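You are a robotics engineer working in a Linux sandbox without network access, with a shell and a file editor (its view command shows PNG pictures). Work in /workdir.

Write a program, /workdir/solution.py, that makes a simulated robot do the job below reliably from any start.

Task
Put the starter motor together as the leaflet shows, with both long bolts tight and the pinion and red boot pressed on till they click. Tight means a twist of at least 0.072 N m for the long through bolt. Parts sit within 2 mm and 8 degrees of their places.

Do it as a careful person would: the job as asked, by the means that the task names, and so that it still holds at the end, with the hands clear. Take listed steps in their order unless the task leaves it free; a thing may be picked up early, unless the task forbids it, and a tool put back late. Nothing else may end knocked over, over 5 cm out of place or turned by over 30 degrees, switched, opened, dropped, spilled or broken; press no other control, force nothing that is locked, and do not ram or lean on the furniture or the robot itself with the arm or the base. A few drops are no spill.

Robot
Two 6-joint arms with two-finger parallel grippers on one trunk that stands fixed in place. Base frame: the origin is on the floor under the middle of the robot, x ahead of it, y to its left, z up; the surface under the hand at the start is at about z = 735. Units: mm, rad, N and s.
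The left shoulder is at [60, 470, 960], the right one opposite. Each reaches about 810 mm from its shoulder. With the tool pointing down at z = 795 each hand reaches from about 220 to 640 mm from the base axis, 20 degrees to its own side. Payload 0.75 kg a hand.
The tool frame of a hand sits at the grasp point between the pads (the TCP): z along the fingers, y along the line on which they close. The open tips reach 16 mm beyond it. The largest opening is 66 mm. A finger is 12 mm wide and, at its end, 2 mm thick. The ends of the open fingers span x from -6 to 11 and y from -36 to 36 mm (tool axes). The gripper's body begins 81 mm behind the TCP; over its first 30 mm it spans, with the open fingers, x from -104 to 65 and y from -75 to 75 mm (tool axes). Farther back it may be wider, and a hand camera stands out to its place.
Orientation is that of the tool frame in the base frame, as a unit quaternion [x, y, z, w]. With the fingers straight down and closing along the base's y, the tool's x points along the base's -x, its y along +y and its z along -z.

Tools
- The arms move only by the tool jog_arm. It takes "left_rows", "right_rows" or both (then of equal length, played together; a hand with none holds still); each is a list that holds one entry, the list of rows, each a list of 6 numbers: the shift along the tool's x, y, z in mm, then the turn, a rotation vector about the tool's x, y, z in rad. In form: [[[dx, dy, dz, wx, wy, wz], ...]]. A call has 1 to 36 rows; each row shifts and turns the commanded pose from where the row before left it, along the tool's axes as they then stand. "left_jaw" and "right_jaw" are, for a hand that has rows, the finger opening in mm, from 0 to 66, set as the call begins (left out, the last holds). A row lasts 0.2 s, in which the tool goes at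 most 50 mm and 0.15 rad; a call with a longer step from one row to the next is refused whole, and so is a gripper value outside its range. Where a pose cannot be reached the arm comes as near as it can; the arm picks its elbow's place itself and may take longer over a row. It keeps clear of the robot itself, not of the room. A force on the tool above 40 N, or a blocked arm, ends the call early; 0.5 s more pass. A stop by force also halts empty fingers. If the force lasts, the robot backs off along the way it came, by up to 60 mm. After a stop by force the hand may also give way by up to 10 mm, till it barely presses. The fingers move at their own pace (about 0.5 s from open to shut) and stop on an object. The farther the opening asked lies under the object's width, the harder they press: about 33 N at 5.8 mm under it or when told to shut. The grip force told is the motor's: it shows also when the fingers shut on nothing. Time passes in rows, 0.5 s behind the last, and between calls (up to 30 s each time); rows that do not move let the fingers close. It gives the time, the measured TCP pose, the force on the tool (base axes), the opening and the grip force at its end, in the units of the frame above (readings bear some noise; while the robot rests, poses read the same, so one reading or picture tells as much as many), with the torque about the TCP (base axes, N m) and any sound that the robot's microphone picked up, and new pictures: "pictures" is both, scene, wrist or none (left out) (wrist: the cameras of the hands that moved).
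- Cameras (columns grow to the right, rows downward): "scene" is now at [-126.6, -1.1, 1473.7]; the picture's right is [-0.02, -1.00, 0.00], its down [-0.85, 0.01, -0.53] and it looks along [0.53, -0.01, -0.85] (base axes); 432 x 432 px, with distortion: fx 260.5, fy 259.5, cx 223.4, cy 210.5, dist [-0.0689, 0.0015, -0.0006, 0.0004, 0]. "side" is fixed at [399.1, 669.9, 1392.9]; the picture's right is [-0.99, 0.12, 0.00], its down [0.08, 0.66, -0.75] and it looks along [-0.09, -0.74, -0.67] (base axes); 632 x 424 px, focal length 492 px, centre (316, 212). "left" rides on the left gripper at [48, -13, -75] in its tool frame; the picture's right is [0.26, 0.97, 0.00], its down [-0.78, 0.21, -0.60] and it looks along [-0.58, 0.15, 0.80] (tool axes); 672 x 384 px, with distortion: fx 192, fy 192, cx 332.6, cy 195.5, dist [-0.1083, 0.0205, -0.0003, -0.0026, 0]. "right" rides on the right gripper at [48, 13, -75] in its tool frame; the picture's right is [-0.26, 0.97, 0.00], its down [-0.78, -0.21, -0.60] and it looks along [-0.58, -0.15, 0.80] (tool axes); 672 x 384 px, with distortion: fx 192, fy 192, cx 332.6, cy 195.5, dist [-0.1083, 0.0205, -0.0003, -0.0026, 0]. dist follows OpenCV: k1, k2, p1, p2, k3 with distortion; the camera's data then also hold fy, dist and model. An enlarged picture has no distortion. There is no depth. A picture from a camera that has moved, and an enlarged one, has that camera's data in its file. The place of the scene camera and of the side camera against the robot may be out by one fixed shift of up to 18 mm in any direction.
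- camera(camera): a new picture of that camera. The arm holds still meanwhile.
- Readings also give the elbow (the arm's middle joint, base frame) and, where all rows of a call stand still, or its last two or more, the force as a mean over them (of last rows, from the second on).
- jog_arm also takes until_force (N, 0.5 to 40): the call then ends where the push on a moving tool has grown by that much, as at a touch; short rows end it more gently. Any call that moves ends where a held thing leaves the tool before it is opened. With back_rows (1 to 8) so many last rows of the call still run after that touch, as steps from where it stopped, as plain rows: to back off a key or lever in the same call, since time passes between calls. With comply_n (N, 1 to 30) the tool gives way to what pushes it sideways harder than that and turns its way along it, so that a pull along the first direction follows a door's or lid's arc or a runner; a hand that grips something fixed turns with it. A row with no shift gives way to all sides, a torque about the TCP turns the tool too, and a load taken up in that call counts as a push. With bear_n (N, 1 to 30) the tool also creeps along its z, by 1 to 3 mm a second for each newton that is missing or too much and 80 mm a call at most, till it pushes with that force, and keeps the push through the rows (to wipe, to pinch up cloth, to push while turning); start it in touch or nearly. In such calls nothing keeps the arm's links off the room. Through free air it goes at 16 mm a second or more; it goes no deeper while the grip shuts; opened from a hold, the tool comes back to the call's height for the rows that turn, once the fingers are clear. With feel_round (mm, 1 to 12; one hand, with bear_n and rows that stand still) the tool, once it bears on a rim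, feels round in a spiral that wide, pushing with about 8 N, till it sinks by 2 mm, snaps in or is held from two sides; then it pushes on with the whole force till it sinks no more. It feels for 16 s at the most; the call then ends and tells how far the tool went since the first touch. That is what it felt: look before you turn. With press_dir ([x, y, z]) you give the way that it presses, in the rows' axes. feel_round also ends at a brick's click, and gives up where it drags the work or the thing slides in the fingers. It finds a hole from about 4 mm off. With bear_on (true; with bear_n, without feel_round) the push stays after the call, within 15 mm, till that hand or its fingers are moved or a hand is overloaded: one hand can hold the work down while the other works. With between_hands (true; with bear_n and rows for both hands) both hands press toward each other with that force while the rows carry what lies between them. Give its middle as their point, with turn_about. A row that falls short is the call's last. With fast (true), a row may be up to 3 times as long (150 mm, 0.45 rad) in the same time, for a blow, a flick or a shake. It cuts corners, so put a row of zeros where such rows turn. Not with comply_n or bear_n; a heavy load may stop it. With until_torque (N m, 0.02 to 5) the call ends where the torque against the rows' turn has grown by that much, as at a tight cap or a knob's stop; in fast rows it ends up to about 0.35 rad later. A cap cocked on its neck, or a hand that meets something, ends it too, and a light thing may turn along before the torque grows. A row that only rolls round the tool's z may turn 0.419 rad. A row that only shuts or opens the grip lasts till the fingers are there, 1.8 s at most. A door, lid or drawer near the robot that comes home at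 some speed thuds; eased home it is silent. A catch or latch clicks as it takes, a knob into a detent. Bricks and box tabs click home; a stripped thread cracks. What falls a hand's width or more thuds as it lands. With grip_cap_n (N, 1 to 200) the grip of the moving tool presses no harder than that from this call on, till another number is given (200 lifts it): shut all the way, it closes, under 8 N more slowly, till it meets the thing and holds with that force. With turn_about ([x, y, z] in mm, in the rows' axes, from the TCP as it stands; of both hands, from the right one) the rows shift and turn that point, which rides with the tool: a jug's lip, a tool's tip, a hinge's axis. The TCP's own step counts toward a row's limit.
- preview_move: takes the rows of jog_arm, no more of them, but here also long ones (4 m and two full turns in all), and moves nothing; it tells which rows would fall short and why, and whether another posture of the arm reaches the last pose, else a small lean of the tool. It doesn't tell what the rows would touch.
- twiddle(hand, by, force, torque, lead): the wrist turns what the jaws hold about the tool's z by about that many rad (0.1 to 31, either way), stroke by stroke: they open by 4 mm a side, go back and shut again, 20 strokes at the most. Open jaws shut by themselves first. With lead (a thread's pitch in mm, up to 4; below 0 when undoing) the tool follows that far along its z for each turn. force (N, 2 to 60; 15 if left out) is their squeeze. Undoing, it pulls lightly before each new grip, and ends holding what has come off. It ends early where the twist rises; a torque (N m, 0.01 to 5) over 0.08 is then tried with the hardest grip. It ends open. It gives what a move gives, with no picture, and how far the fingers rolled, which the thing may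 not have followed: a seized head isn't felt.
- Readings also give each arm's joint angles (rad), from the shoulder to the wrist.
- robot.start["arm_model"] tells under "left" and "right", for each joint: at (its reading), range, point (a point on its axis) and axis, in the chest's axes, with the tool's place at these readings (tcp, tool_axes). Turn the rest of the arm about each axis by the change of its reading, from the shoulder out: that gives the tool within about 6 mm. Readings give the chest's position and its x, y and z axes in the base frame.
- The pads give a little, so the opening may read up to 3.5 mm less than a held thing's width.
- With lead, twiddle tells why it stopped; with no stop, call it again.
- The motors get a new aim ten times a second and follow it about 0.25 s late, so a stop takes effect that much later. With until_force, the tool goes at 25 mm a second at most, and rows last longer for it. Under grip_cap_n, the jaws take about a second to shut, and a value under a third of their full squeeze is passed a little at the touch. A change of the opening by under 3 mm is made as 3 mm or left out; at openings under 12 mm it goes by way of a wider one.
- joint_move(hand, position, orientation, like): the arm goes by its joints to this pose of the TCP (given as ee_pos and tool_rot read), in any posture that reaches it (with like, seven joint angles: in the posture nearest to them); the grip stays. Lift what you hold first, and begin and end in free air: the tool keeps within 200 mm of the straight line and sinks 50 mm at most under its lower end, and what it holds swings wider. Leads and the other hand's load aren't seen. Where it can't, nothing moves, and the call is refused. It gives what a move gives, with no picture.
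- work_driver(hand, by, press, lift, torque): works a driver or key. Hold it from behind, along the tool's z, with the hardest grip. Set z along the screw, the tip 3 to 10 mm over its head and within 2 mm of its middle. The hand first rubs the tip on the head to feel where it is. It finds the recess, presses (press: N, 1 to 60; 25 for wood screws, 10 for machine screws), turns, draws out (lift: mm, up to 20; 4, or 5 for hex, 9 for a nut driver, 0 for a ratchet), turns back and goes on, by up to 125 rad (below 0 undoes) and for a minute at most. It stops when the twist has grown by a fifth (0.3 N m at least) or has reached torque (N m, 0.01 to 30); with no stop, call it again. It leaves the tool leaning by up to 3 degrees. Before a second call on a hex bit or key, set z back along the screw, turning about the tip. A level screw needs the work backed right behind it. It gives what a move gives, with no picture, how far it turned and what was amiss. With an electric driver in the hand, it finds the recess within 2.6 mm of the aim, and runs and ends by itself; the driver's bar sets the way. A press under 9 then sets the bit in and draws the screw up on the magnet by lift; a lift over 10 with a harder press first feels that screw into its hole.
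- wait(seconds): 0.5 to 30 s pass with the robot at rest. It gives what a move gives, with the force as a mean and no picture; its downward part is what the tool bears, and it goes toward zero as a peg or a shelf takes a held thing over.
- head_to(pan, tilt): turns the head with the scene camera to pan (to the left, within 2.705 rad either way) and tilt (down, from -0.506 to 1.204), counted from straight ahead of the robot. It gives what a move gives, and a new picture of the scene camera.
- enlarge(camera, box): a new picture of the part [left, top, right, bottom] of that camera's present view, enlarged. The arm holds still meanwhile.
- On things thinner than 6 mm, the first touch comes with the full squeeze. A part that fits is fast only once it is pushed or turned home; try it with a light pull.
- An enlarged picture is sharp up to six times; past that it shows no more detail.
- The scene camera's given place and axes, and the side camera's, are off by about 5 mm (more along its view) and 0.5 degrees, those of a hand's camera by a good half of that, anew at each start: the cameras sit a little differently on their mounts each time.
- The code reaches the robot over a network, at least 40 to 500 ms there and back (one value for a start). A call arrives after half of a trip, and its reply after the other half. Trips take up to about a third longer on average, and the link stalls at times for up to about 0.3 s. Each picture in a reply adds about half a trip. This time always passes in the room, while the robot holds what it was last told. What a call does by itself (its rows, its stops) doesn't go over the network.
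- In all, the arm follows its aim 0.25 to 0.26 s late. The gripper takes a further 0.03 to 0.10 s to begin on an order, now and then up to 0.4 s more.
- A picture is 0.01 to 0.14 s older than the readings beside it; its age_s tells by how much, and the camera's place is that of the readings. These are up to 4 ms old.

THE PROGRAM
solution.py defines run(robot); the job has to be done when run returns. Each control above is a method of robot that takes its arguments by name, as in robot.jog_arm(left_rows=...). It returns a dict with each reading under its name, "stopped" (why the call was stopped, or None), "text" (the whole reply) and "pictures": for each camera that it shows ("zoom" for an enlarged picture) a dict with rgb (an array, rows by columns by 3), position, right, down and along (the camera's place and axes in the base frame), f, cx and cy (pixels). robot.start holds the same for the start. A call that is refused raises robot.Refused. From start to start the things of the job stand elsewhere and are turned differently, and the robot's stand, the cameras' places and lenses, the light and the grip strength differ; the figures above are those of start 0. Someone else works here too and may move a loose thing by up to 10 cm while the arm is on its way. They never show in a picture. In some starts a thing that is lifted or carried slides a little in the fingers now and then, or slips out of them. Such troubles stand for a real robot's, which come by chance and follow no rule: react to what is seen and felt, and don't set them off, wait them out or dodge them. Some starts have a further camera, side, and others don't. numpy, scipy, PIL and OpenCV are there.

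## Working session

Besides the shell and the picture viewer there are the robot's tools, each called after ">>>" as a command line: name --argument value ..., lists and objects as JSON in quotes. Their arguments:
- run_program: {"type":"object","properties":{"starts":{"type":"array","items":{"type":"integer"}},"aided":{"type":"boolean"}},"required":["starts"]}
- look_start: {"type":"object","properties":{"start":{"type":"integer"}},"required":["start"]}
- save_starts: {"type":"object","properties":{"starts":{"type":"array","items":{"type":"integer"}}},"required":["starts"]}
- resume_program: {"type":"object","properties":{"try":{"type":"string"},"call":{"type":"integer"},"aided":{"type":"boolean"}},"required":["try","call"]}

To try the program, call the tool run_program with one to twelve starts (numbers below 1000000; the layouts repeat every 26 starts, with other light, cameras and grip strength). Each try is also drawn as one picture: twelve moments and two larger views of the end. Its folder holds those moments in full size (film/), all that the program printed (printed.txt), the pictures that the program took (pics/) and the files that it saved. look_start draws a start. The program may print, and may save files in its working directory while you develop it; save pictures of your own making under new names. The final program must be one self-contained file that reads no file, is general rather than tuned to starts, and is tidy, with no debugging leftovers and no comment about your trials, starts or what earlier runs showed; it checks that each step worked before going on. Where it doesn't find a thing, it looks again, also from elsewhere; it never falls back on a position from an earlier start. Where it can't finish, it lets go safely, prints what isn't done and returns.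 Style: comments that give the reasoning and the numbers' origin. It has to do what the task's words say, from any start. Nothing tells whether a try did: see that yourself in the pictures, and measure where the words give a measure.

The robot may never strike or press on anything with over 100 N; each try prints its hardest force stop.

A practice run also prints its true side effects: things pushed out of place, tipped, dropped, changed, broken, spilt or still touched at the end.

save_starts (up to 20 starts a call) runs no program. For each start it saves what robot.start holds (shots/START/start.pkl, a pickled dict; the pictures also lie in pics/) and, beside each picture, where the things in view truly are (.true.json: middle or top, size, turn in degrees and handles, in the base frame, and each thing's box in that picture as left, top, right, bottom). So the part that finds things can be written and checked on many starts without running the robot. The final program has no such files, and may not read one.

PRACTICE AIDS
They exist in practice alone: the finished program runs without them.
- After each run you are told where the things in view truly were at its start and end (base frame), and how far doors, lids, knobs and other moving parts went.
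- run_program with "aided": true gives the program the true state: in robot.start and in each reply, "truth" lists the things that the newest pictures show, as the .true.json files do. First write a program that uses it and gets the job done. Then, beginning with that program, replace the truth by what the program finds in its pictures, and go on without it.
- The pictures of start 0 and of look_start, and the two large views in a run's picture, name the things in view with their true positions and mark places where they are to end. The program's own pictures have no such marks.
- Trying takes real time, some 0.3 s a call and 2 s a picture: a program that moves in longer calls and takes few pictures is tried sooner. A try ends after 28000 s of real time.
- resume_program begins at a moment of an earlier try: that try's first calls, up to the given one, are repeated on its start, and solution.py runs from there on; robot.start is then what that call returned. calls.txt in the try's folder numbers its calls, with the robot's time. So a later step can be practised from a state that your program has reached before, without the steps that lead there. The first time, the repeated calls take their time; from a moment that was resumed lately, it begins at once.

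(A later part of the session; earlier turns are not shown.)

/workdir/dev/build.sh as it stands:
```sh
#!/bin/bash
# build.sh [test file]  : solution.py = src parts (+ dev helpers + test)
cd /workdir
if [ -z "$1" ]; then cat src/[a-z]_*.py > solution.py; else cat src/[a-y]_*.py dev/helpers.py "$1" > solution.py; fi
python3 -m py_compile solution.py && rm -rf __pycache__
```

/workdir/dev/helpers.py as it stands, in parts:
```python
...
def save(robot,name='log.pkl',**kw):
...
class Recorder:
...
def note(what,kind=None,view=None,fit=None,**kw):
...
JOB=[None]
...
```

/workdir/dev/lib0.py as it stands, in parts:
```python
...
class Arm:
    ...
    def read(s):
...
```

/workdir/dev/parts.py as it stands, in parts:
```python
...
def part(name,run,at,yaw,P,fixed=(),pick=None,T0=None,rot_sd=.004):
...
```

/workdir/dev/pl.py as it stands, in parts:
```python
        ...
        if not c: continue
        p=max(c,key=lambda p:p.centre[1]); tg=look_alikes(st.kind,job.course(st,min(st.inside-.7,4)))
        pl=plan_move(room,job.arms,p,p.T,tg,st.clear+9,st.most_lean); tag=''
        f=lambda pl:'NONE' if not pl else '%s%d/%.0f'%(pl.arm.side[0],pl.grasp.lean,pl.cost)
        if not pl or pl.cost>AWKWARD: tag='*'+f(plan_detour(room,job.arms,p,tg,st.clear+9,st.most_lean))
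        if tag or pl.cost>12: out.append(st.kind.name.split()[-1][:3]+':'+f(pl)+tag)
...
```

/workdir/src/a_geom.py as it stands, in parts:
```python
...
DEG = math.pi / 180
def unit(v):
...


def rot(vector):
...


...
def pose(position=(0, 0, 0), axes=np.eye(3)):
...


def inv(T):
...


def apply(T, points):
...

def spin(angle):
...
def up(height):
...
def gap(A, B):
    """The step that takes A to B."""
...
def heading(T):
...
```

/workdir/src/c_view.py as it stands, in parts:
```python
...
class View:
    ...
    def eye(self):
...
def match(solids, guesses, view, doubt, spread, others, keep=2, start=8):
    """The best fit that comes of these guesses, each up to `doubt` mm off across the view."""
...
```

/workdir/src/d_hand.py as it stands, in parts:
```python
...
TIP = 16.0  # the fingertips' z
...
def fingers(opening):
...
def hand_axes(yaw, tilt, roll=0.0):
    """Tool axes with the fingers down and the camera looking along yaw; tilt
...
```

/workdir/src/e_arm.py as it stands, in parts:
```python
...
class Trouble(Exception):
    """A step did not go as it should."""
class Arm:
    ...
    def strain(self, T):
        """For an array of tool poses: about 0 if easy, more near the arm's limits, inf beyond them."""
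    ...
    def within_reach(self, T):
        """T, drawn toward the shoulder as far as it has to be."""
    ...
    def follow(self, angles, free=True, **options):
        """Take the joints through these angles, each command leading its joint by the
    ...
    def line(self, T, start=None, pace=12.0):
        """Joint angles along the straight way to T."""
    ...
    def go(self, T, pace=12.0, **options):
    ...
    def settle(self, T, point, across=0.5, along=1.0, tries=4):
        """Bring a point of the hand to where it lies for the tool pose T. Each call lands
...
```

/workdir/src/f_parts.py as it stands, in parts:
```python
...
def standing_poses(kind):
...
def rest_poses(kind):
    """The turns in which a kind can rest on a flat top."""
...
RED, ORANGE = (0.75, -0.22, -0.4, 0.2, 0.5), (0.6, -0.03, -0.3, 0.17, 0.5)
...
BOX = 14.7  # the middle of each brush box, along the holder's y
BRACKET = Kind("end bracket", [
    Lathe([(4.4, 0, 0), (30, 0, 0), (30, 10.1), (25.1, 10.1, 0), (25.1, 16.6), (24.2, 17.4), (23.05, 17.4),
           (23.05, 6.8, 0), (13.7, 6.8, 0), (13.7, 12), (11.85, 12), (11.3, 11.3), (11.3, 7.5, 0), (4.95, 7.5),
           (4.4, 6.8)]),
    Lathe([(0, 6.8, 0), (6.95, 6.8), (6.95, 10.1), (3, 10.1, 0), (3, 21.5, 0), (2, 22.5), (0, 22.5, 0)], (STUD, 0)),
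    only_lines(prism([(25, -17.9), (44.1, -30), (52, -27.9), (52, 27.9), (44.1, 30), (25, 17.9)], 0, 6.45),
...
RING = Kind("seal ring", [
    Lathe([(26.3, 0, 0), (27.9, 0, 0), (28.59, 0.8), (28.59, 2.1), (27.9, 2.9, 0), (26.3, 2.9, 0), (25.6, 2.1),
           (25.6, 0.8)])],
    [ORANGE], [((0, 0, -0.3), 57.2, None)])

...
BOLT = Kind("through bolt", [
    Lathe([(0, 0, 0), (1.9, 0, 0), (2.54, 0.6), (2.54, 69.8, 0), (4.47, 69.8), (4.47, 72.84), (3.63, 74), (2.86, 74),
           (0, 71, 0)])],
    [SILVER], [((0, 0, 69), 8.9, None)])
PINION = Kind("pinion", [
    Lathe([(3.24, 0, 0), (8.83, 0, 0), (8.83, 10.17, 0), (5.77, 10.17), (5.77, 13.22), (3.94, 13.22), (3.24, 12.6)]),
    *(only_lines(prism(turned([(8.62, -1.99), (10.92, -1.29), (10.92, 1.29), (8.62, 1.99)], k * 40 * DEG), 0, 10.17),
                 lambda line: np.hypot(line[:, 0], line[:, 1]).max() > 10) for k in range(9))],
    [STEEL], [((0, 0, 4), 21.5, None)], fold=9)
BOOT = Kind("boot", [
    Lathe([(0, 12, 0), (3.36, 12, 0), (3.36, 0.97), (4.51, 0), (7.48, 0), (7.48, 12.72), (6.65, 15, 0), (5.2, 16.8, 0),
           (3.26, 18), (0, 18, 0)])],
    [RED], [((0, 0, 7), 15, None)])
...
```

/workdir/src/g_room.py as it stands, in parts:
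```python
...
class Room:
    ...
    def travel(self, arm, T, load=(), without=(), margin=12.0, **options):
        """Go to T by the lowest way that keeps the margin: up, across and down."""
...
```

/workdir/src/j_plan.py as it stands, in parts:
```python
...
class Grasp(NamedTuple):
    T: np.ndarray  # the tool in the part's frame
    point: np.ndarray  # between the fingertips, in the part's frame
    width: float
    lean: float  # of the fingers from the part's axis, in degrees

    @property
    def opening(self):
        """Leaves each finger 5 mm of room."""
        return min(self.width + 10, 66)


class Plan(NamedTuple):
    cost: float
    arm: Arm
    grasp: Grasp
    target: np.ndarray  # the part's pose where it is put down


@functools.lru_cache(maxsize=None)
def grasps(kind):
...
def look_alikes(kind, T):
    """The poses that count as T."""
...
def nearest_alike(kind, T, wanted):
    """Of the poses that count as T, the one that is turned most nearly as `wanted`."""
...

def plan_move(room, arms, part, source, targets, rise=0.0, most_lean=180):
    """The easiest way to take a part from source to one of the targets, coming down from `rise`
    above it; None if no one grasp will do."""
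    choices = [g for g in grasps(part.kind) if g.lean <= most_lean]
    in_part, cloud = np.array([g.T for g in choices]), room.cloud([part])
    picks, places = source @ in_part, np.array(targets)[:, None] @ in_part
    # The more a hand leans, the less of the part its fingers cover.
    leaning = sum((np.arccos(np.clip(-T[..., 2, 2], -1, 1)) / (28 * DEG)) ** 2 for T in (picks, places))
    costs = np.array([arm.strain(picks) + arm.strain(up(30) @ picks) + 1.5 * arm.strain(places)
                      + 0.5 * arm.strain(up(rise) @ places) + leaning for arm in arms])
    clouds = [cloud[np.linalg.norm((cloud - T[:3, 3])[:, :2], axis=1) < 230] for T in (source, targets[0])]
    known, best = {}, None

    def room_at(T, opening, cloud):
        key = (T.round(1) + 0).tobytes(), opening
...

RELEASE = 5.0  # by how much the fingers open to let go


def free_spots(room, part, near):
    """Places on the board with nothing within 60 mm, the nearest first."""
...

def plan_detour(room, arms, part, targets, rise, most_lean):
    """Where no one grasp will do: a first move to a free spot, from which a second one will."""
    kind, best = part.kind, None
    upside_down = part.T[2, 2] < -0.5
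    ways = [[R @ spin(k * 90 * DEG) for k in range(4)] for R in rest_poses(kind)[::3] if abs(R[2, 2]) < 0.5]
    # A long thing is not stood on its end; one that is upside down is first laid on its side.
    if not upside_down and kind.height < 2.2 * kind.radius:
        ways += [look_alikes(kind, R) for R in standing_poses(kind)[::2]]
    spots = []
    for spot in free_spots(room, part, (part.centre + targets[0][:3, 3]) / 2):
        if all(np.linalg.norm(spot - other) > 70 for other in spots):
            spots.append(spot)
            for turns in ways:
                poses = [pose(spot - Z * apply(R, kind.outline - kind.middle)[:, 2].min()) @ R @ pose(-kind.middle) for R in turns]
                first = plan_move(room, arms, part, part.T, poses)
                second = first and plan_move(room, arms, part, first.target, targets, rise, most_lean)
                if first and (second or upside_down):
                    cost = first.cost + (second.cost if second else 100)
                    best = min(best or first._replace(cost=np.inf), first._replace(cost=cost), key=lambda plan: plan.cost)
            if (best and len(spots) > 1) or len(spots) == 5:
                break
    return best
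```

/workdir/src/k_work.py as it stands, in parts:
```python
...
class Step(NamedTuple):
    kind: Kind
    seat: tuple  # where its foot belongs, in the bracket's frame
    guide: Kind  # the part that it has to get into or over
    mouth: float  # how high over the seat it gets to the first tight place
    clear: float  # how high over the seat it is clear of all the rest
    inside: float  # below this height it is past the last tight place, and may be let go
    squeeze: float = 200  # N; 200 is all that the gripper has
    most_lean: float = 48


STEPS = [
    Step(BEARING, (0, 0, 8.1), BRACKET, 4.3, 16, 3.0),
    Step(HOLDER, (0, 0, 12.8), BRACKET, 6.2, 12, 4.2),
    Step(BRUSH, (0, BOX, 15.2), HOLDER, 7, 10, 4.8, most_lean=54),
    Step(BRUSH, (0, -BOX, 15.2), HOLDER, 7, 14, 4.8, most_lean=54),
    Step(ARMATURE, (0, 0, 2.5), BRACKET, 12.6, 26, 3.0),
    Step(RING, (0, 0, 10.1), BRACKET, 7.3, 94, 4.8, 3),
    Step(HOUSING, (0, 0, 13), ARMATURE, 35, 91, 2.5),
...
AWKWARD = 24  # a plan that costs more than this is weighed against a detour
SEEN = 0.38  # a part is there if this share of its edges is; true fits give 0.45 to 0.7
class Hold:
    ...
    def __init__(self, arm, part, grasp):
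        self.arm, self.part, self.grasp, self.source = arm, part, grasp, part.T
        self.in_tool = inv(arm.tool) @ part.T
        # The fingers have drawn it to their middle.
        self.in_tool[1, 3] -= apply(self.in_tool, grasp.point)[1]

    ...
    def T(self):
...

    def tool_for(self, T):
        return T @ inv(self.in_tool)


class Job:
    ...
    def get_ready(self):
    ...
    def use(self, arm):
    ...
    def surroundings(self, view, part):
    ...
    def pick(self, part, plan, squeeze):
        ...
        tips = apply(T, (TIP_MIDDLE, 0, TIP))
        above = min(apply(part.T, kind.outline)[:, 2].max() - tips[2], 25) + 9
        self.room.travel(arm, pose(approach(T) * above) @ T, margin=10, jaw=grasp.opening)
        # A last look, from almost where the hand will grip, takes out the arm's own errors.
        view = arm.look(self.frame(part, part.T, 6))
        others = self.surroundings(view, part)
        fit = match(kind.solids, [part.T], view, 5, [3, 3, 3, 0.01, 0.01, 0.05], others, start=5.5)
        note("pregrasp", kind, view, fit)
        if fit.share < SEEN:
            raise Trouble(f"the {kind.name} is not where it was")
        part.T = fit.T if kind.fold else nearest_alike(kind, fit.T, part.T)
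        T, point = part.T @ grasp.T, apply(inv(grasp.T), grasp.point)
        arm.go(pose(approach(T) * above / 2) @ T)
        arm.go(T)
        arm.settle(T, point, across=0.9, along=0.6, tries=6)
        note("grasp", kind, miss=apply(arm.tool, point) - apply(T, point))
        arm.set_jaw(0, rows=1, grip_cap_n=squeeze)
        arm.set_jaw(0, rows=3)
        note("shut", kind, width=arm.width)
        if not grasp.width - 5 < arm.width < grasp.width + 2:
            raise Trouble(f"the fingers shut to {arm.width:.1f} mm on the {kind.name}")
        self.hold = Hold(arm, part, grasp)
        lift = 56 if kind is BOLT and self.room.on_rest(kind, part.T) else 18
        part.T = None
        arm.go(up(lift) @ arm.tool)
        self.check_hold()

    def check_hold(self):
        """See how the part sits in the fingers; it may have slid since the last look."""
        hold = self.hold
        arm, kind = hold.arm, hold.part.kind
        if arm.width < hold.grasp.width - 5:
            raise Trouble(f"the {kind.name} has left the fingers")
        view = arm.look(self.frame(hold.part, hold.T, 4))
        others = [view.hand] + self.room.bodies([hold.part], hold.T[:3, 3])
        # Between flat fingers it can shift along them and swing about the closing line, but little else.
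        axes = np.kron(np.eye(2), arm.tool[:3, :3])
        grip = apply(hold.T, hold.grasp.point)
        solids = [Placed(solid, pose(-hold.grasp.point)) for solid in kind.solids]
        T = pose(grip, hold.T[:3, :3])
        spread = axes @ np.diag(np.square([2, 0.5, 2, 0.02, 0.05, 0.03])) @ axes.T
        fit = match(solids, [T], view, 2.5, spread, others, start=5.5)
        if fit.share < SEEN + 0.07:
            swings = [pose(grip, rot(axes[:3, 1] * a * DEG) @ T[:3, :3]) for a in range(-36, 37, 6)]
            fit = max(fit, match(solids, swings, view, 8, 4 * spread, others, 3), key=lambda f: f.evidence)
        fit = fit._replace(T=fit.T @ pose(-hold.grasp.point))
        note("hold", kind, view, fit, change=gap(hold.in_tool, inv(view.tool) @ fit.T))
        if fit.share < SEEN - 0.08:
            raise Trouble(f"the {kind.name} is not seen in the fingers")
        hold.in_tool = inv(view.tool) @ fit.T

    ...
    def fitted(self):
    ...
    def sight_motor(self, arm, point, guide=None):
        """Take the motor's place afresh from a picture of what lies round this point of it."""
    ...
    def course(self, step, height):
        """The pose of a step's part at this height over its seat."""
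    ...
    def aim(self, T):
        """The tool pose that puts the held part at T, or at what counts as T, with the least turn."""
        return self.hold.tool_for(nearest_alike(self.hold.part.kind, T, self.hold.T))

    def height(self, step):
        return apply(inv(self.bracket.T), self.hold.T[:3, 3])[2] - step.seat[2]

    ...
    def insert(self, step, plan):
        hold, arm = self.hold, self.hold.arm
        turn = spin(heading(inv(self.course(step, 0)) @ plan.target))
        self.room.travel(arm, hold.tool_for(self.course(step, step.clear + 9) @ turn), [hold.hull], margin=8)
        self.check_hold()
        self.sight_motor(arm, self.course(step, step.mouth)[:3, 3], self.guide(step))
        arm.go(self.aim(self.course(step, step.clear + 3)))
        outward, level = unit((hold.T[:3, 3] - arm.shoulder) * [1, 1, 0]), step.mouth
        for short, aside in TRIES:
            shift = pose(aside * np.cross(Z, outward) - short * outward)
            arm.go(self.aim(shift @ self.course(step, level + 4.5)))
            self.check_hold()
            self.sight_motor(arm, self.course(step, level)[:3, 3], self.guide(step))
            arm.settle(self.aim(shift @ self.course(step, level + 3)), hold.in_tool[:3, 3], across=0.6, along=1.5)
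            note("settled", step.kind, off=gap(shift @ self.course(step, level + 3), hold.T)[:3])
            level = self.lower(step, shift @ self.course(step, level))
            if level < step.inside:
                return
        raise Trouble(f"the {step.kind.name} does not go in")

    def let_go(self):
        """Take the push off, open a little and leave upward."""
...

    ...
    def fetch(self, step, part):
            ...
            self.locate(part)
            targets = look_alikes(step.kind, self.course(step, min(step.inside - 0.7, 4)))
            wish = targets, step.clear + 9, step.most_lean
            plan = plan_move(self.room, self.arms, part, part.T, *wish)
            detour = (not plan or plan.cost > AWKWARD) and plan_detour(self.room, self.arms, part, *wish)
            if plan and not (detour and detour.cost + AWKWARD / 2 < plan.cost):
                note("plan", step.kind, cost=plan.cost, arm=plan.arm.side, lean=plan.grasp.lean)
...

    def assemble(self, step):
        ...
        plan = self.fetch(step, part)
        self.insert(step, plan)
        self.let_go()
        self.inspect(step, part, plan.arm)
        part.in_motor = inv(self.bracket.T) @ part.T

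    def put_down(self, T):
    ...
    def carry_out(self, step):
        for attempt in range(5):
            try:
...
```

```bash
cd /workdir && cp -r src bak/src_2 && python3 - <<'E'
import re
def sub(f,a,b,n=1):
    s=open(f).read(); assert a in s,(f,a); open(f,'w').write(s.replace(a,b) if n==0 else s.replace(a,b,n))
f='src/f_parts.py'
sub(f,'''    [ORANGE], [((0, 0, -0.3), 57.2, None)])''','''    # Squeezed from outside it gives and slips out, so it is taken by its wall.
    [ORANGE], [((27.1 * math.cos(a), 27.1 * math.sin(a), 0.9), 3, a) for a in np.arange(0, 360, 20) * DEG])''')
f='src/j_plan.py'
sub(f,'''        return min(self.width + 10, 66)

''','''        return min(self.width + 10, 66)

    def holds(self, width):
        """Whether this opening is what the fingers read on the part: the pads give by up to 3.5 mm."""
        return max(self.width - 5, 0.8) < width < self.width + 2

    def cant(self, degrees):
        """Tips the part's far side up, about the place where it is held."""
        return pose(self.point, rot(unit(np.cross(Z, self.point)) * degrees * DEG)) @ pose(-self.point)

''')
sub(f,'''def plan_move(room, arms, part, source, targets, rise=0.0, most_lean=180):''','''def plan_move(room, arms, part, source, targets, rise=0.0, most_lean=180, cant=0):''')
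sub(f,'''    picks, places = source @ in_part, np.array(targets)[:, None] @ in_part
''','''    picks, places = source @ in_part, np.array(targets)[:, None] @ np.array([g.cant(cant) @ g.T for g in choices])
''')
s=open(f).read(); i=s.index('def plan_detour')
s=s[:i]+'''def plan_detour(room, arms, part, *wish):
    """Where no one grasp will do: a first move to a free spot, from which the part can be taken to
    its seat, or failing that be stood up. wish: the arguments of `plan_move` from the targets on."""
    kind, best = part.kind, None
    lying = [[R @ spin(k * 90 * DEG) for k in range(4)] for R in rest_poses(kind)[::3] if abs(R[2, 2]) < 0.5]
    # A long thing is not stood on its end.
    standing = [look_alikes(kind, R) for R in standing_poses(kind)[::2] if kind.height < 2.5 * kind.radius]

    def move(source, spot, turns):
        poses = [pose(spot - Z * apply(R, kind.outline - kind.middle)[:, 2].min()) @ R @ pose(-kind.middle) for R in turns]
        return plan_move(room, arms, part, source, poses)

    spots = []
    for spot in free_spots(room, part, (part.centre + wish[0][0][:3, 3]) / 2):
        if all(np.linalg.norm(spot - other) > 70 for other in spots):
            spots.append(spot)
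            for turns in standing + lying:
                first = move(part.T, spot, turns)
                if not first or (best and first.cost > best.cost):
                    continue
                second, further = plan_move(room, arms, part, first.target, *wish), 0
                if not second and standing and first.target[2, 2] < 0.5:
                    second, further = move(first.target, spot, standing[0]), 2 * EXTRA_MOVE
                if second and (not best or first.cost + second.cost + further < best.cost):
                    best = first._replace(cost=first.cost + second.cost + further)
            if (best and len(spots) > 1) or len(spots) == 6:
                break
    return best
'''
s=s.replace('''RELEASE = 5.0  # by how much the fingers open to let go
''','''RELEASE = 5.0  # by how much the fingers open to let go
EXTRA_MOVE = 12  # what it costs to put a part down and take it again
''')
open(f,'w').write(s)
sub('dev/pl.py',"pl=plan_move(room,job.arms,p,p.T,tg,st.clear+9,st.most_lean); tag=''","pl=plan_move(room,job.arms,p,p.T,tg,st.clear+9,st.most_lean,st.cant); tag=''")
sub('dev/pl.py',"plan_detour(room,job.arms,p,tg,st.clear+9,st.most_lean)","plan_detour(room,job.arms,p,tg,st.clear+9,st.most_lean,st.cant)")
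sub('dev/pl.py',"job.course(st,min(st.inside-.7,4))","job.course(st,st.release)")
f='src/k_work.py'
sub(f,'''    squeeze: float = 200  # N; 200 is all that the gripper has
    most_lean: float = 48
''','''    squeeze: float = 200  # N; 200 is all that the gripper has
    most_lean: float = 48
    cant: float = 0  # degrees; the ring is tipped up so that the finger inside it passes the armature

    @property
    def release(self):
        """A height at which the hand must have room to let go."""
        return self.mouth + 2 if self.cant else min(self.inside - 0.7, 4)
''')
sub(f,'(0, BOX, 15.2)','(0, BOX, 15.0)'); sub(f,'(0, -BOX, 15.2)','(0, -BOX, 15.0)')
sub(f,'Step(RING, (0, 0, 10.1), BRACKET, 7.3, 94, 4.8, 3),','Step(RING, (0, 0, 10.1), BRACKET, 8.5, 94, 4.8, most_lean=30, cant=22),')
sub(f,'''        self.in_tool = inv(arm.tool) @ part.T
''','''        self.in_tool, self.cant = inv(arm.tool) @ part.T, np.eye(4)
''')
sub(f,'''    def tool_for(self, T):
        return T @ inv(self.in_tool)
''','''    @property
    def uncanted(self):
        return self.T @ inv(self.cant)

    def tool_for(self, T):
        return T @ self.cant @ inv(self.in_tool)
''')
sub(f,'if not grasp.width - 5 < arm.width < grasp.width + 2:','if not grasp.holds(arm.width):')
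sub(f,'if arm.width < hold.grasp.width - 5:','if not hold.grasp.holds(arm.width):')
sub(f,'''        if fit.share < SEEN + 0.07:
            swings = [pose(grip, rot(axes[:3, 1] * a * DEG) @ T[:3, :3]) for a in range(-36, 37, 6)]
            fit = max(fit, match(solids, swings, view, 8, 4 * spread, others, 3), key=lambda f: f.evidence)
''','''        if fit.share < SEEN:
            swings = [pose(grip, rot(axes[:3, 1] * a * DEG) @ T[:3, :3]) for a in range(-36, 37, 6)]
            swung = match(solids, swings, view, 8, 4 * spread, others, 3)
            fit = swung if swung.share > max(SEEN, fit.share + 0.07) else fit
''')
sub(f,'nearest_alike(self.hold.part.kind, T, self.hold.T))','nearest_alike(self.hold.part.kind, T, self.hold.uncanted))')
sub(f,'return apply(inv(self.bracket.T), self.hold.T[:3, 3])[2] - step.seat[2]','return apply(inv(self.bracket.T), self.hold.uncanted[:3, 3])[2] - step.seat[2]')
sub(f,'''        turn = spin(heading(inv(self.course(step, 0)) @ plan.target))
''','''        turn, hold.cant = spin(heading(inv(self.course(step, 0)) @ plan.target)), hold.grasp.cant(step.cant)
''')
sub(f,'''        outward, level = unit(''','''        if step.cant:
            return self.hover(step)
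        outward, level = unit(''')
sub(f,'''    def let_go(self):''','''    def hover(self, step):
        """A finger inside the ring cannot pass the spigot: the ring is let go just above it."""
        hold = self.hold
        for height in (step.mouth + 30, step.mouth + 5):
            hold.arm.go(self.aim(self.course(step, height)))
            self.check_hold()
            self.sight_motor(hold.arm, self.course(step, step.mouth)[:3, 3])
        hold.arm.settle(self.aim(self.course(step, step.mouth + 1)), apply(hold.in_tool, hold.grasp.point), 0.4, 0.8, 8)
        note("settled", step.kind, off=gap(self.course(step, step.mouth + 1), hold.uncanted)[:3])

    def press_home(self, step):
        """Push straight down, harder and harder, until the part clicks. The joints' commands are set
        off by what the push will bend them, so that the hand pushes nowhere but down."""
        arm = self.hold.arm
        try:
            for push in (6, 12, 18, 24, 30, 35):
                arm.load = -push
                arm.follow(arm.line(self.aim(self.course(step, 0))), free=False)
                note("press", step.kind, push=push, h=self.height(step), F=arm.force, off=gap(self.course(step, 0), self.hold.T), text=arm.sounds)
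                if "click" in arm.sounds:
                    return
        finally:
            arm.load = 0.0
        raise Trouble(f"the {step.kind.name} does not click")

    def tighten(self, bolt):
        """Spin a bolt down between the fingers."""
        self.room.travel(*self.over_head(bolt, 14), jaw=19)

    def let_go(self):''')
sub(f,"targets = look_alikes(step.kind, self.course(step, min(step.inside - 0.7, 4)))","targets = look_alikes(step.kind, self.course(step, step.release))")
sub(f,"wish = targets, step.clear + 9, step.most_lean","wish = targets, step.clear + 9, step.most_lean, step.cant")
sub(f,"detour.cost + AWKWARD / 2 < plan.cost","detour.cost + EXTRA_MOVE < plan.cost")
sub(f,'''        hold = self.hold
        self.room.travel(hold.arm, hold.tool_for(up(14) @ T)''','''        hold, hold.cant = self.hold, np.eye(4)
        self.room.travel(hold.arm, hold.tool_for(up(14) @ T)''')
E
(python3 dev/pl.py 0 1 2 3 4 5 6 7 8 9 10 11 12 > /tmp/pl1.txt 2>&1 &  python3 dev/pl.py 13 14 15 16 17 18 19 20 21 22 23 24 25 > /tmp/pl2.txt 2>&1; wait); cat /tmp/pl1.txt /tmp/pl2.txt
```

```text
0 boo:NONE*l90/13 25s
1 boo:NONE*r78/15 36s
2 boo:NONE*r90/21 21s
3 boo:NONE*r102/40 24s
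4 boo:r42/22 2s
5 bru:l30/28*l18/1 hou:l45/15 boo:NONE*r102/14 31s
6 boo:NONE*r78/13 17s
7 boo:NONE*NONE 19s
8 bru:NONE*l102/15 bru:r42/14 arm:l48/12 boo:NONE*NONE 11s
9 bru:NONE*NONE pin:l0/24 boo:NONE*r102/15 32s
10 boo:NONE*r42/13 31s
11 boo:NONE*l102/51 15s
12 boo:NONE*r102/22 21s
13 bru:NONE*l18/17 rin:l30/17 hou:r42/14 boo:NONE*r78/14 24s
14 boo:r42/17 2s
15 boo:NONE*l90/64 19s
16 bru:l24/16 boo:NONE*r90/40 39s
17 pin:r6/25*r6/23 boo:NONE*r90/12 33s
18 bol:r45/15 boo:NONE*NONE 12s
19 boo:NONE*l42/17 24s
20 arm:NONE*l102/26 boo:NONE*r102/18 36s
21 arm:l42/15 hou:l42/13 boo:r57/20 3s
22 boo:NONE*r90/38 27s
23 boo:NONE*l66/35 26s
24 bru:NONE*NONE boo:NONE*r102/40 45s
25 boo:NONE*r66/19 17s
```

```bash
cd /workdir && python3 - <<'E'
def sub(f,a,b,n=1):
    s=open(f).read(); assert a in s,(f,a); open(f,'w').write(s.replace(a,b) if n==0 else s.replace(a,b,n))
f='src/k_work.py'
sub(f,'''        self.room.travel(*self.over_head(bolt, 14), jaw=19)
''','''        head = apply(bolt.T, Z * 71)
        spots = [(arm, tilt, hand_axes(math.atan2(*(head - arm.shoulder)[1::-1]), tilt * DEG))
                 for arm in self.arms for tilt in range(0, 16, 2)]
        arm, _, axes = min(spots, key=lambda s: s[0].strain(up(8) @ pose(head - TIP * s[2][:, 2], s[2])) + 10 * s[1])
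        self.use(arm)
        self.room.travel(arm, arm.within_reach(pose(head + 16 * Z - TIP * axes[:, 2], axes)), margin=8, jaw=30)
        view = self.sight_motor(arm, head)
        fit = match(BOLT.solids, [bolt.T], view, 2, [1.5, 1.5, 3, 0.01, 0.01, 0.01], self.surroundings(view, bolt), start=5.5)
        note("head", BOLT, view, fit, off=gap(pose((0, 0, 4.5)), inv(self.bracket.T) @ fit.T))
        T = pose(apply(fit.T, Z * 71) - TIP * axes[:, 2], axes)
        arm.go(up(6) @ T, jaw=19)
        arm.settle(T, Z * TIP, across=0.6, along=0.6, tries=6)
        note("twiddle", BOLT, miss=gap(T, arm.tool))

''')
sub(f,'''        self.insert(step, plan)
        self.let_go()
''','''        self.insert(step, plan)
        if step.kind in (PINION, BOOT):
            self.press_home(step)
        self.let_go()
''')
sub('src/k_work.py',"text=arm.sounds)","text=arm.reply['text'].split('\\n')[-3:])")
sub('src/k_work.py','if "click" in arm.sounds:','if "click" in arm.reply["text"]:')
E
cat > dev/t7.py <<'E'
def run(robot):
    robot=Recorder(robot); job=JOB[0]=Job(robot)
    try:
        job.get_ready()
        for step in STEPS[:11]:
            note('begin',step.kind); job.carry_out(step); save(robot)
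        note('end'); job.tighten(job.fitted[-1] if job.fitted[-1].kind is BOLT else [p for p in job.fitted if p.kind is BOLT][0])
    except Exception as e: print(traceback.format_exc()[-500:])
    save(robot); print('cpu %.0f'%time.process_time())
E
sed -i 's/for attempt in range(5):/for attempt in range(2):/' src/k_work.py; dev/build.sh dev/t7.py
```

```text
(no output)
```

>>> run_program --starts '[0,2,4]'

```text
start 0: the program ran to its end; ended at 704 s after 375 calls; force stops 0; side effects: none; picture: runs/032_start0/film.png
truly, at the start (base frame, mm): starter end bracket middle [412.0, -30.0, 756.0], turned -90.0 degrees; ball bearing middle [355.0, 70.0, 756.0], turned -90.0 degrees; brown brush holder middle [355.0, 145.0, 758.0], turned -90.0 degrees; carbon brush middle [484.0, -100.0, 751.0], turned 160.0 degrees; carbon brush middle [507.0, 285.0, 741.0], turned 46.0 degrees; starter armature middle [515.0, 226.0, 795.0], turned 148.0 degrees; red seal ring middle [355.0, 225.0, 754.0], turned -90.0 degrees; black magnet housing middle [356.0, 310.0, 763.0], turned -54.0 degrees; brass shim middle [355.0, -125.0, 754.0], turned -90.0 degrees; starter nose cover middle [393.0, -205.0, 756.0], turned 12.0 degrees; long through bolt middle [485.0, -235.0, 782.0], turned -90.0 degrees; long through bolt middle [485.0, -285.0, 782.0], turned -90.0 degrees; steel pinion middle [557.0, 29.0, 741.0], turned 46.0 degrees; red terminal boot middle [323.0, 73.0, 752.0], turned -171.0 degrees; starter parts board middle [385.0, -30.0, 765.0], turned -90.0 degrees; green cross screwdriver middle [280.0, -180.0, 760.0], turned -90.0 degrees
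truly, at the end (base frame, mm): starter end bracket middle [393.0, 54.0, 756.0], turned -88.0 degrees; ball bearing middle [389.0, 44.0, 761.0], turned -93.0 degrees; brown brush holder middle [307.0, 81.0, 758.0], turned 93.0 degrees; carbon brush middle [307.0, 96.0, 756.0], turned -87.0 degrees; carbon brush middle [336.0, 82.0, 751.0], turned -6.0 degrees; starter armature middle [337.0, 120.0, 762.0], turned -22.0 degrees; red seal ring middle [390.0, 54.0, 757.0], turned -127.0 degrees; black magnet housing middle [425.0, 145.0, 772.0], turned 126.0 degrees; brass shim middle [355.0, -125.0, 754.0], turned -90.0 degrees; starter nose cover middle [393.0, -205.0, 756.0], turned 12.0 degrees; long through bolt middle [485.0, -235.0, 782.0], turned -90.0 degrees; long through bolt middle [485.0, -285.0, 782.0], turned -90.0 degrees; steel pinion middle [557.0, 29.0, 741.0], turned 46.0 degrees; red terminal boot middle [298.0, 56.0, 752.0], turned 156.0 degrees; starter parts board middle [385.0, -30.0, 765.0], turned -90.0 degrees; yellow patch lead middle [514.0, -515.0, 737.0]
Trying again: the motor is not where it was.
Trying again: the motor is not where it was.
Traceback (most recent call last):
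  File "solution.py", line 2012, in run
    note('begin',step.kind); job.carry_out(step); save(robot)
                             ~~~~~~~~~~~~~^^^^^^
  File "solution.py", line 1936, in carry_out
    raise Trouble(f"the {step.kind.name} could not be fitted")
<run_path>.Trouble: the housing could not be fitted

cpu 78

start 2: the program ran to its end; ended at 719 s after 444 calls; force stops 0; side effects: none; picture: runs/032_start2/film.png
truly, at the start (base frame, mm): starter end bracket middle [412.0, 20.0, 756.0], turned -90.0 degrees; ball bearing middle [355.0, 120.0, 756.0], turned -90.0 degrees; brown brush holder middle [355.0, 195.0, 758.0], turned -90.0 degrees; carbon brush middle [554.0, -65.0, 741.0], turned 45.0 degrees; carbon brush middle [314.0, 347.0, 741.0], turned -153.0 degrees; starter armature middle [477.0, 304.0, 795.0], turned 65.0 degrees; red seal ring middle [355.0, 275.0, 754.0], turned -90.0 degrees; black magnet housing middle [437.0, 206.0, 773.0], turned 78.0 degrees; brass shim middle [355.0, -75.0, 754.0], turned -90.0 degrees; starter nose cover middle [365.0, -150.0, 756.0], turned -90.0 degrees; long through bolt middle [485.0, -185.0, 782.0], turned -90.0 degrees; long through bolt middle [485.0, -235.0, 782.0], turned -90.0 degrees; steel pinion middle [458.0, -67.0, 751.0], turned -17.0 degrees; red terminal boot middle [442.0, -120.0, 752.0], turned -167.0 degrees; green cross screwdriver middle [280.0, -130.0, 760.0], turned -90.0 degrees; starter parts board middle [385.0, 20.0, 765.0], turned -90.0 degrees
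truly, at the end (base frame, mm): starter end bracket middle [414.0, 25.0, 756.0], turned -88.0 degrees; ball bearing middle [412.0, 25.0, 756.0], turned -103.0 degrees; brown brush holder middle [412.0, 25.0, 763.0], turned -89.0 degrees; carbon brush middle [412.0, 10.0, 766.0], turned 91.0 degrees; carbon brush middle [412.0, 39.0, 766.0], turned 90.0 degrees; starter armature middle [412.0, 25.0, 798.0], turned 33.0 degrees; red seal ring middle [412.0, 25.0, 757.0], turned -119.0 degrees; black magnet housing middle [412.0, 25.0, 787.0], turned 73.0 degrees; brass shim middle [411.0, 25.0, 813.0], turned -77.0 degrees; starter nose cover middle [412.0, 25.0, 822.0], turned -88.0 degrees; long through bolt middle [411.0, 59.0, 792.0], turned -17.0 degrees; long through bolt middle [413.0, -9.0, 792.0], turned -56.0 degrees; steel pinion middle [458.0, -67.0, 751.0], turned -17.0 degrees; red terminal boot middle [442.0, -120.0, 753.0], turned -167.0 degrees; starter parts board middle [385.0, 20.0, 765.0], turned -90.0 degrees; green cross screwdriver middle [280.0, -130.0, 760.0], turned -90.0 degrees
cpu 72

start 4: the program ran to its end; ended at 295 s after 148 calls; force stops 0; side effects: none; picture: runs/032_start4/film.png
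truly, at the start (base frame, mm): starter end bracket middle [406.0, -43.0, 756.0], turned -91.0 degrees; ball bearing middle [351.0, 58.0, 756.0], turned -91.0 degrees; brown brush holder middle [353.0, 133.0, 758.0], turned -91.0 degrees; carbon brush middle [448.0, -167.0, 751.0], turned 155.0 degrees; carbon brush middle [468.0, 117.0, 751.0], turned -44.0 degrees; starter armature middle [538.0, 180.0, 785.0], turned 175.0 degrees; red seal ring middle [354.0, 213.0, 754.0], turned -91.0 degrees; black magnet housing middle [434.0, 218.0, 773.0], turned 35.0 degrees; brass shim middle [347.0, -137.0, 754.0], turned -91.0 degrees; starter nose cover middle [356.0, -212.0, 756.0], turned -91.0 degrees; long through bolt middle [475.0, -249.0, 782.0], turned -91.0 degrees; long through bolt middle [474.0, -299.0, 782.0], turned -91.0 degrees; steel pinion middle [548.0, -15.0, 741.0], turned -95.0 degrees; red terminal boot middle [487.0, -50.0, 752.0], turned -61.0 degrees; yellow patch lead middle [514.0, -515.0, 737.0]; green cross screwdriver middle [271.0, -190.0, 760.0], turned -91.0 degrees
truly, at the end (base frame, mm): starter end bracket middle [414.0, -68.0, 756.0], turned -88.0 degrees; ball bearing middle [412.0, -68.0, 756.0], turned -119.0 degrees; brown brush holder middle [358.0, 129.0, 758.0], turned -91.0 degrees; carbon brush middle [448.0, -167.0, 751.0], turned 155.0 degrees; carbon brush middle [468.0, 117.0, 751.0], turned -44.0 degrees; starter armature middle [538.0, 180.0, 785.0], turned 175.0 degrees; red seal ring middle [354.0, 213.0, 754.0], turned -91.0 degrees; black magnet housing middle [434.0, 218.0, 773.0], turned 35.0 degrees; brass shim middle [347.0, -137.0, 754.0], turned -91.0 degrees; starter nose cover middle [356.0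, -212.0, 756.0], turned -91.0 degrees; long through bolt middle [475.0, -249.0, 782.0], turned -91.0 degrees; long through bolt middle [474.0, -299.0, 782.0], turned -91.0 degrees; steel pinion middle [548.0, -15.0, 741.0], turned -95.0 degrees; red terminal boot middle [488.0, -49.0, 753.0], turned 23.0 degrees; starter parts board middle [379.0, -43.0, 765.0], turned -91.0 degrees; yellow patch lead middle [514.0, -515.0, 737.0]
Trying again: the motor is not where it was.
Trying again: the motor is not where it was.
Traceback (most recent call last):
  File "solution.py", line 2012, in run
    note('begin',step.kind); job.carry_out(step); save(robot)
                             ~~~~~~~~~~~~~^^^^^^
  File "solution.py", line 1936, in carry_out
    raise Trouble(f"the {step.kind.name} could not be fitted")
<run_path>.Trouble: the brush holder could not be fitted

cpu 43
```

```bash
cd /workdir && python3 dev/br.py 32
```

```text
== start 0
 {56 124s begin beari }
59 134s bear r24/4 w20.7 | 2.7 2.4 => [-0.2 0.2 -0.2|-0.0 0.1 0.0] 0.64 {89 185s begin holde }
92 195s hold l24/5 w14.3 | 3.2 0.2 => [-0.1 -0.4 -0.1|-0.0 0.0 -0.2] 0.55 {121 241s begin brush }
123 248s brus l24/7 w10.8 | 5.8 5.7 M147:0.34 | 7.9 7.6 | 7.8 7.0 | 6.4 5.8 | 6.0 6.1 | 5.8 -0.1 => [-0.9 1.9 1.3|0.5 1.0 -1.1] 0.55 {191 352s begin brush }
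194 364s brus r12/1 w8.5 | 2.0 0.5 => [-0.3 0.6 0.5|-0.1 -0.4 -1.1] 0.64 {223 411s begin armat }
226 421s arma l30/4 w35.1 | 4.3 -0.8 => [-0.6 0.3 -0.0|0.2 0.5 0.1] 0.50 {250 462s begin ring }
252 467s ring l6/1 w2.5 H261[-0.2 -1.0 -2.2|0.8 -0.9 -0.3]0.58 M268:0.41 | M284:0.41 => [-2.3 4.1 3.4|0.3 -0.0 -0.1] 0.32 {285 518s begin housi }
287 523s hous l36/7 w53.9 H302[-1.0 -0.1 2.1|1.5 0.6 -2.2]0.55 | 31.5 26.0 17.7 10.4 8.0 7.8 M316:0.20 {316 575s trouble housi why=the motor is not where it was} H320[2.7 1.3 0.3|-0.5 0.3 -0.8]0.06
331 606s *hous l102/10 w53.9
351 648s hous l48/10 w53.9 M364:0.01 {364 679s trouble housi why=the motor is not where it was}
== start 2
 {56 113s begin beari }
59 122s bear l12/2 w20.6 | 2.5 0.7 => [0.0 0.0 0.0|0.3 0.3 -0.0] 0.65 {86 157s begin holde }
88 161s hold l12/1 w14.0 H99[-1.6 0.0 -0.0|0.2 0.1 0.1]0.58 | 3.3 0.0 => [-0.5 0.3 0.0|-0.1 0.2 0.4] 0.58 {115 198s begin brush }
117 205s brus l12/3 w8.8 | 3.9 -0.1 => [0.3 0.3 -0.1|-1.3 2.5 1.6] 0.61 {145 246s begin brush }
149 260s brus r30/5 w10.8 | 5.3 4.9 | 2.3 -0.7 => [-0.3 -0.4 0.2|0.5 -0.3 0.4] 0.63 {179 298s begin armat }
182 308s arma l12/0 w35.3 | 4.3 0.0 => [-1.4 0.0 0.5|0.2 0.7 0.3] 0.54 {209 348s begin ring }
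211 354s ring l6/2 w2.4 H222[-0.2 -1.2 -2.8|1.9 -0.4 0.4]0.60 M232:0.42 | => [-0.1 0.4 0.7|0.7 -0.2 0.0] 0.70 {246 404s begin housi }
248 410s hous l12/1 w53.9 | 30.3 24.8 17.8 9.4 2.9 -0.6 => [-0.1 -0.4 0.8|-0.6 -0.6 1.1] 0.56 {283 460s begin shim }
286 472s shim l24/2 w17.1 | 33.3 28.1 23.8 19.5 15.6 10.3 4.4 0.8 0.9 => [0.3 -0.3 0.2|-1.0 -1.6 0.0] 0.67 {322 529s begin cover }
325 540s cove r24/6 w24.8 | 33.5 27.1 22.0 16.1 10.9 4.2 1.3 1.1 => [-0.7 0.3 1.0|-0.5 -0.6 0.2] 0.52 {356 586s begin bolt }
358 590s bolt r30/6 w8.0 H368[-0.4 1.5 0.5|-0.9 0.1 1.2]0.69 | 67.1 60.7 55.7 52.2 45.6 37.7 30.9 25.1 19.3 11.9 5.4 4.2 4.2 M395:0.42 => [1.0 0.4 4.7|-0.7 -1.3 0.0] 0.64 {396 648s begin bolt }
398 653s bolt r18/2 w7.7 H410[-1.5 -0.2 1.0|0.0 -1.0 -0.0]0.65 | 68.0 61.4 54.0 49.7 44.5 38.3 33.1 27.2 20.2 13.3 7.7 5.0 4.9 => [-0.2 0.1 5.4|-0.9 -0.5 -0.0] 0.62 {437 706s end  } {439 711s head bolt [-0.2 -34.0 5.9|-0.8 -0.6 -0.0] 0.56} {444 719s twiddle bolt [-0.3 0.3 -0.3|0.0 -0.0 0.1]}
== start 4
 {56 123s begin beari }
59 133s bear r24/3 w20.6 | 3.9 4.1 H85[-0.3 0.1 0.2|-0.1 -3.2 0.1]0.59 | 2.2 1.9 => [-0.3 0.1 -0.1|-0.2 0.4 0.1] 0.66 {95 190s begin holde }
98 200s hold l24/6 w14.3 H111[4.9 -0.0 6.8|0.4 15.0 -0.7]0.54 M112:0.08 {112 224s trouble holde why=the motor is not where it was}
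125 253s hold l24/6 w14.3 M137:0.08 {137 274s trouble holde why=the motor is not where it was}
```

```bash
cd /workdir && rm -f /tmp/a.png && python3 dev/rd.py 32 0 260-317 hold,motor,inspect
```

```text
261 482s hold ring [-0.2 -1.0 -2.2|0.8 -0.9 -0.3] 0.58
263 487s hold ring [0.1 -0.3 -0.5|0.3 -0.1 -0.0] 0.56
264 487s motor brack [0.1 0.1 0.0|-0.0 0.1 -0.0] 0.44
267 493s hold ring [-0.0 0.1 0.1|-0.2 0.1 0.1] 0.57
268 493s motor brack [-0.2 -0.0 -0.5|-0.3 -0.2 -0.2] 0.41
270 497s hold ring [-0.0 -0.2 -1.0|0.4 -1.5 -0.0] 0.57
271 497s motor brack [0.2 -0.3 0.1|0.0 -0.0 0.3] 0.43
279 510s settled ring [1.6 0.3 1.5]
284 518s motor brack [1.1 -0.7 0.4|0.8 0.3 0.1] 0.41
285 518s inspect ring [-2.3 4.1 3.4|0.3 -0.0 -0.1] 0.32
285 518s begin housi 
287 524s locate housi 0.54
287 524s plan housi cost=6.91 arm=left lean=36
289 529s pregrasp housi 0.51
291 534s grasp housi [0.4 0.0 -0.1]
293 537s shut housi width=53.90
295 539s hold housi [1.1 -0.9 0.8|0.6 0.9 1.1] 0.50
298 550s hold housi [0.5 -0.2 0.8|0.3 1.0 0.3] 0.54
299 550s motor brack [-0.1 -0.4 -1.0|-0.4 -0.6 0.3] 0.47
299 550s refit armat [0.2 -0.4 -0.4|-0.4 -0.1 -0.1] 0.51
302 556s hold housi [-1.0 -0.1 2.1|1.5 0.6 -2.2] 0.55
303 556s motor brack [-0.0 0.0 -0.6|-0.1 -0.1 0.3] 0.45
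303 556s refit armat [0.6 0.5 0.0|0.6 -0.6 0.0] 0.51
307 564s settled housi [1.1 -0.2 -0.1]
   lower 31.5(0.7,-0.6) 26.0(-0.2,0.4) 17.7(0.8,0.5) 10.4(0.7,0.7) 8.0(2.3,-1.2) 7.8(3.1,-3.0)
315 575s hold housi [-1.4 0.7 -1.2|-0.7 -2.1 -0.5] 0.51
316 575s motor brack [-1.5 1.1 2.2|-0.3 0.5 0.8] 0.20
316 575s trouble housi why=the motor is not where it was
```

View /tmp/a.png

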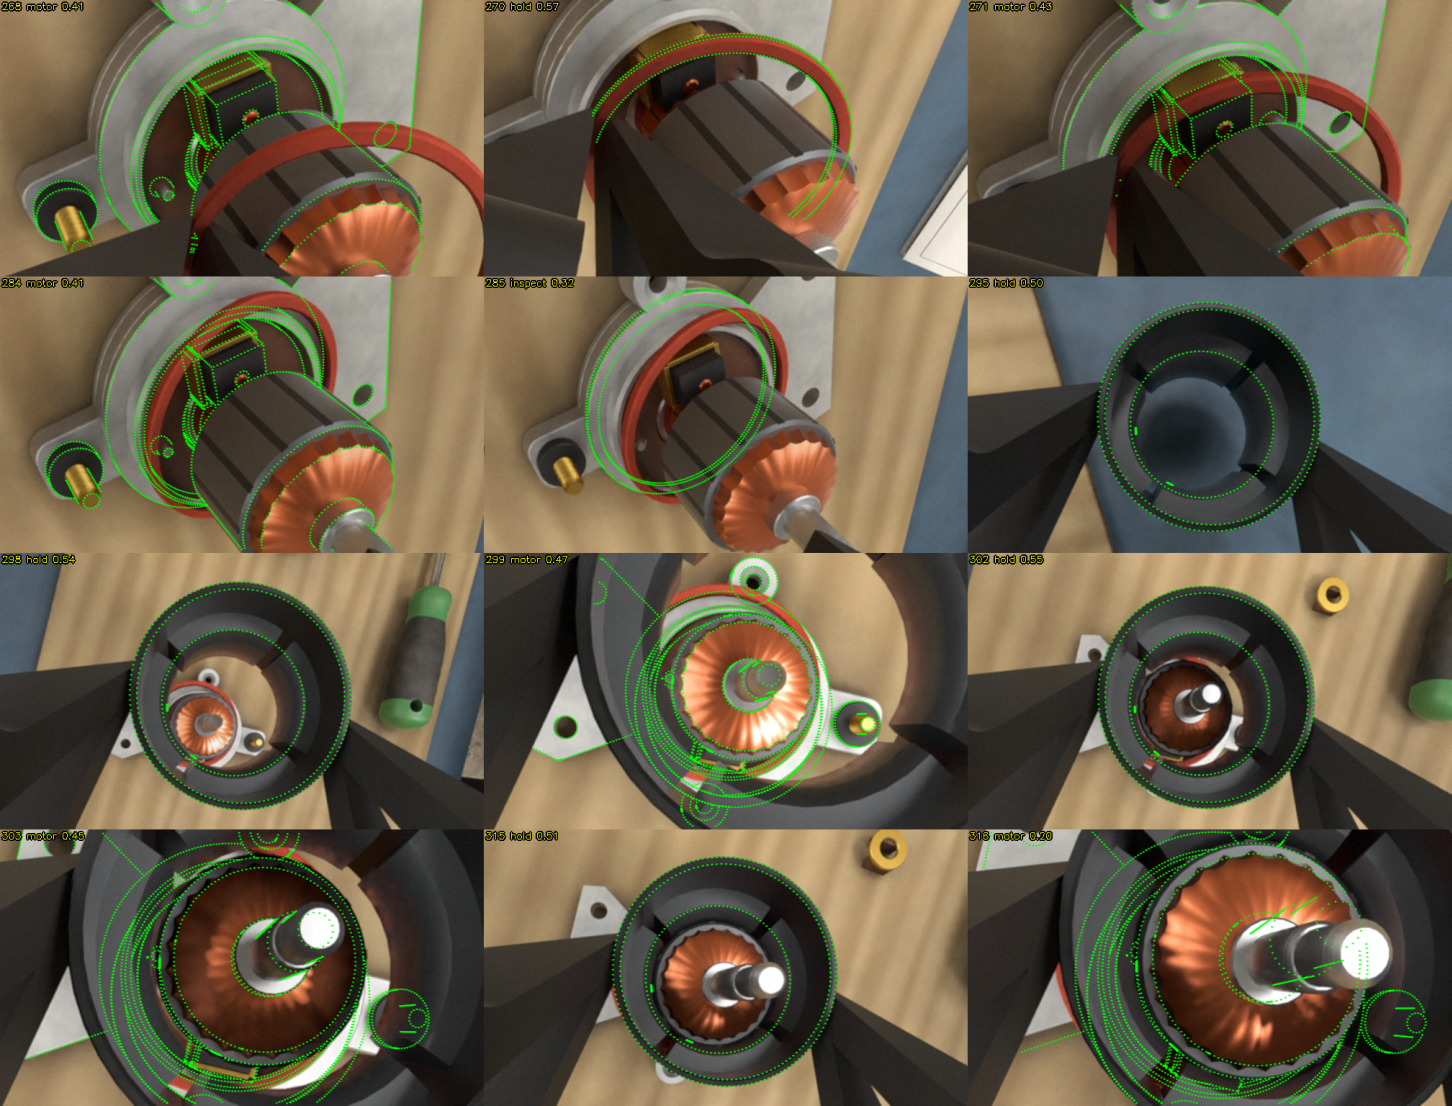

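```bash
cd /workdir && rm -f /tmp/a.png && python3 dev/rd.py 32 4 92-140 hold,motor,inspect; grep -n -i -E "moved|someone|slid|slip" runs/032_start4/printed.txt runs/032_start4/calls.txt | head
```

```text
94 190s motor brack [1.8 1.6 -0.3|0.0 -0.0 -0.5] 0.62
95 190s inspect beari [-0.3 0.1 -0.1|-0.2 0.4 0.1] 0.66
95 190s begin holde 
98 201s locate holde 0.59
98 201s plan holde cost=6.14 arm=left lean=24
100 207s pregrasp holde 0.57
105 215s grasp holde [0.5 -0.5 0.1]
107 218s shut holde width=14.30
109 220s hold holde [-0.2 0.0 -0.2|-0.0 -0.1 0.3] 0.57
111 224s hold holde [4.9 -0.0 6.8|0.4 15.0 -0.7] 0.54
112 224s motor brack [0.4 -3.7 0.7|-0.1 -0.2 -1.1] 0.08
112 224s trouble holde why=the motor is not where it was
114 229s hold holde [0.0 -0.0 -0.0|0.0 0.1 -0.0] 0.55
116 235s hold holde [0.0 -0.0 -0.1|0.0 0.0 -0.0] 0.56
125 254s locate holde 0.59
125 254s plan holde cost=6.05 arm=left lean=24
127 260s pregrasp holde 0.57
130 265s grasp holde [-0.2 0.2 -0.4]
132 267s shut holde width=14.30
134 270s hold holde [-0.5 -0.0 -0.5|0.3 -0.0 0.4] 0.57
136 274s hold holde [-0.0 -0.0 0.1|-0.1 -0.0 -0.0] 0.56
137 274s motor brack [0.2 -2.6 1.9|-0.2 0.4 -1.3] 0.08
137 274s trouble holde why=the motor is not where it was
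139 278s hold holde [0.0 0.0 -0.0|-0.1 0.0 -0.0] 0.58
```

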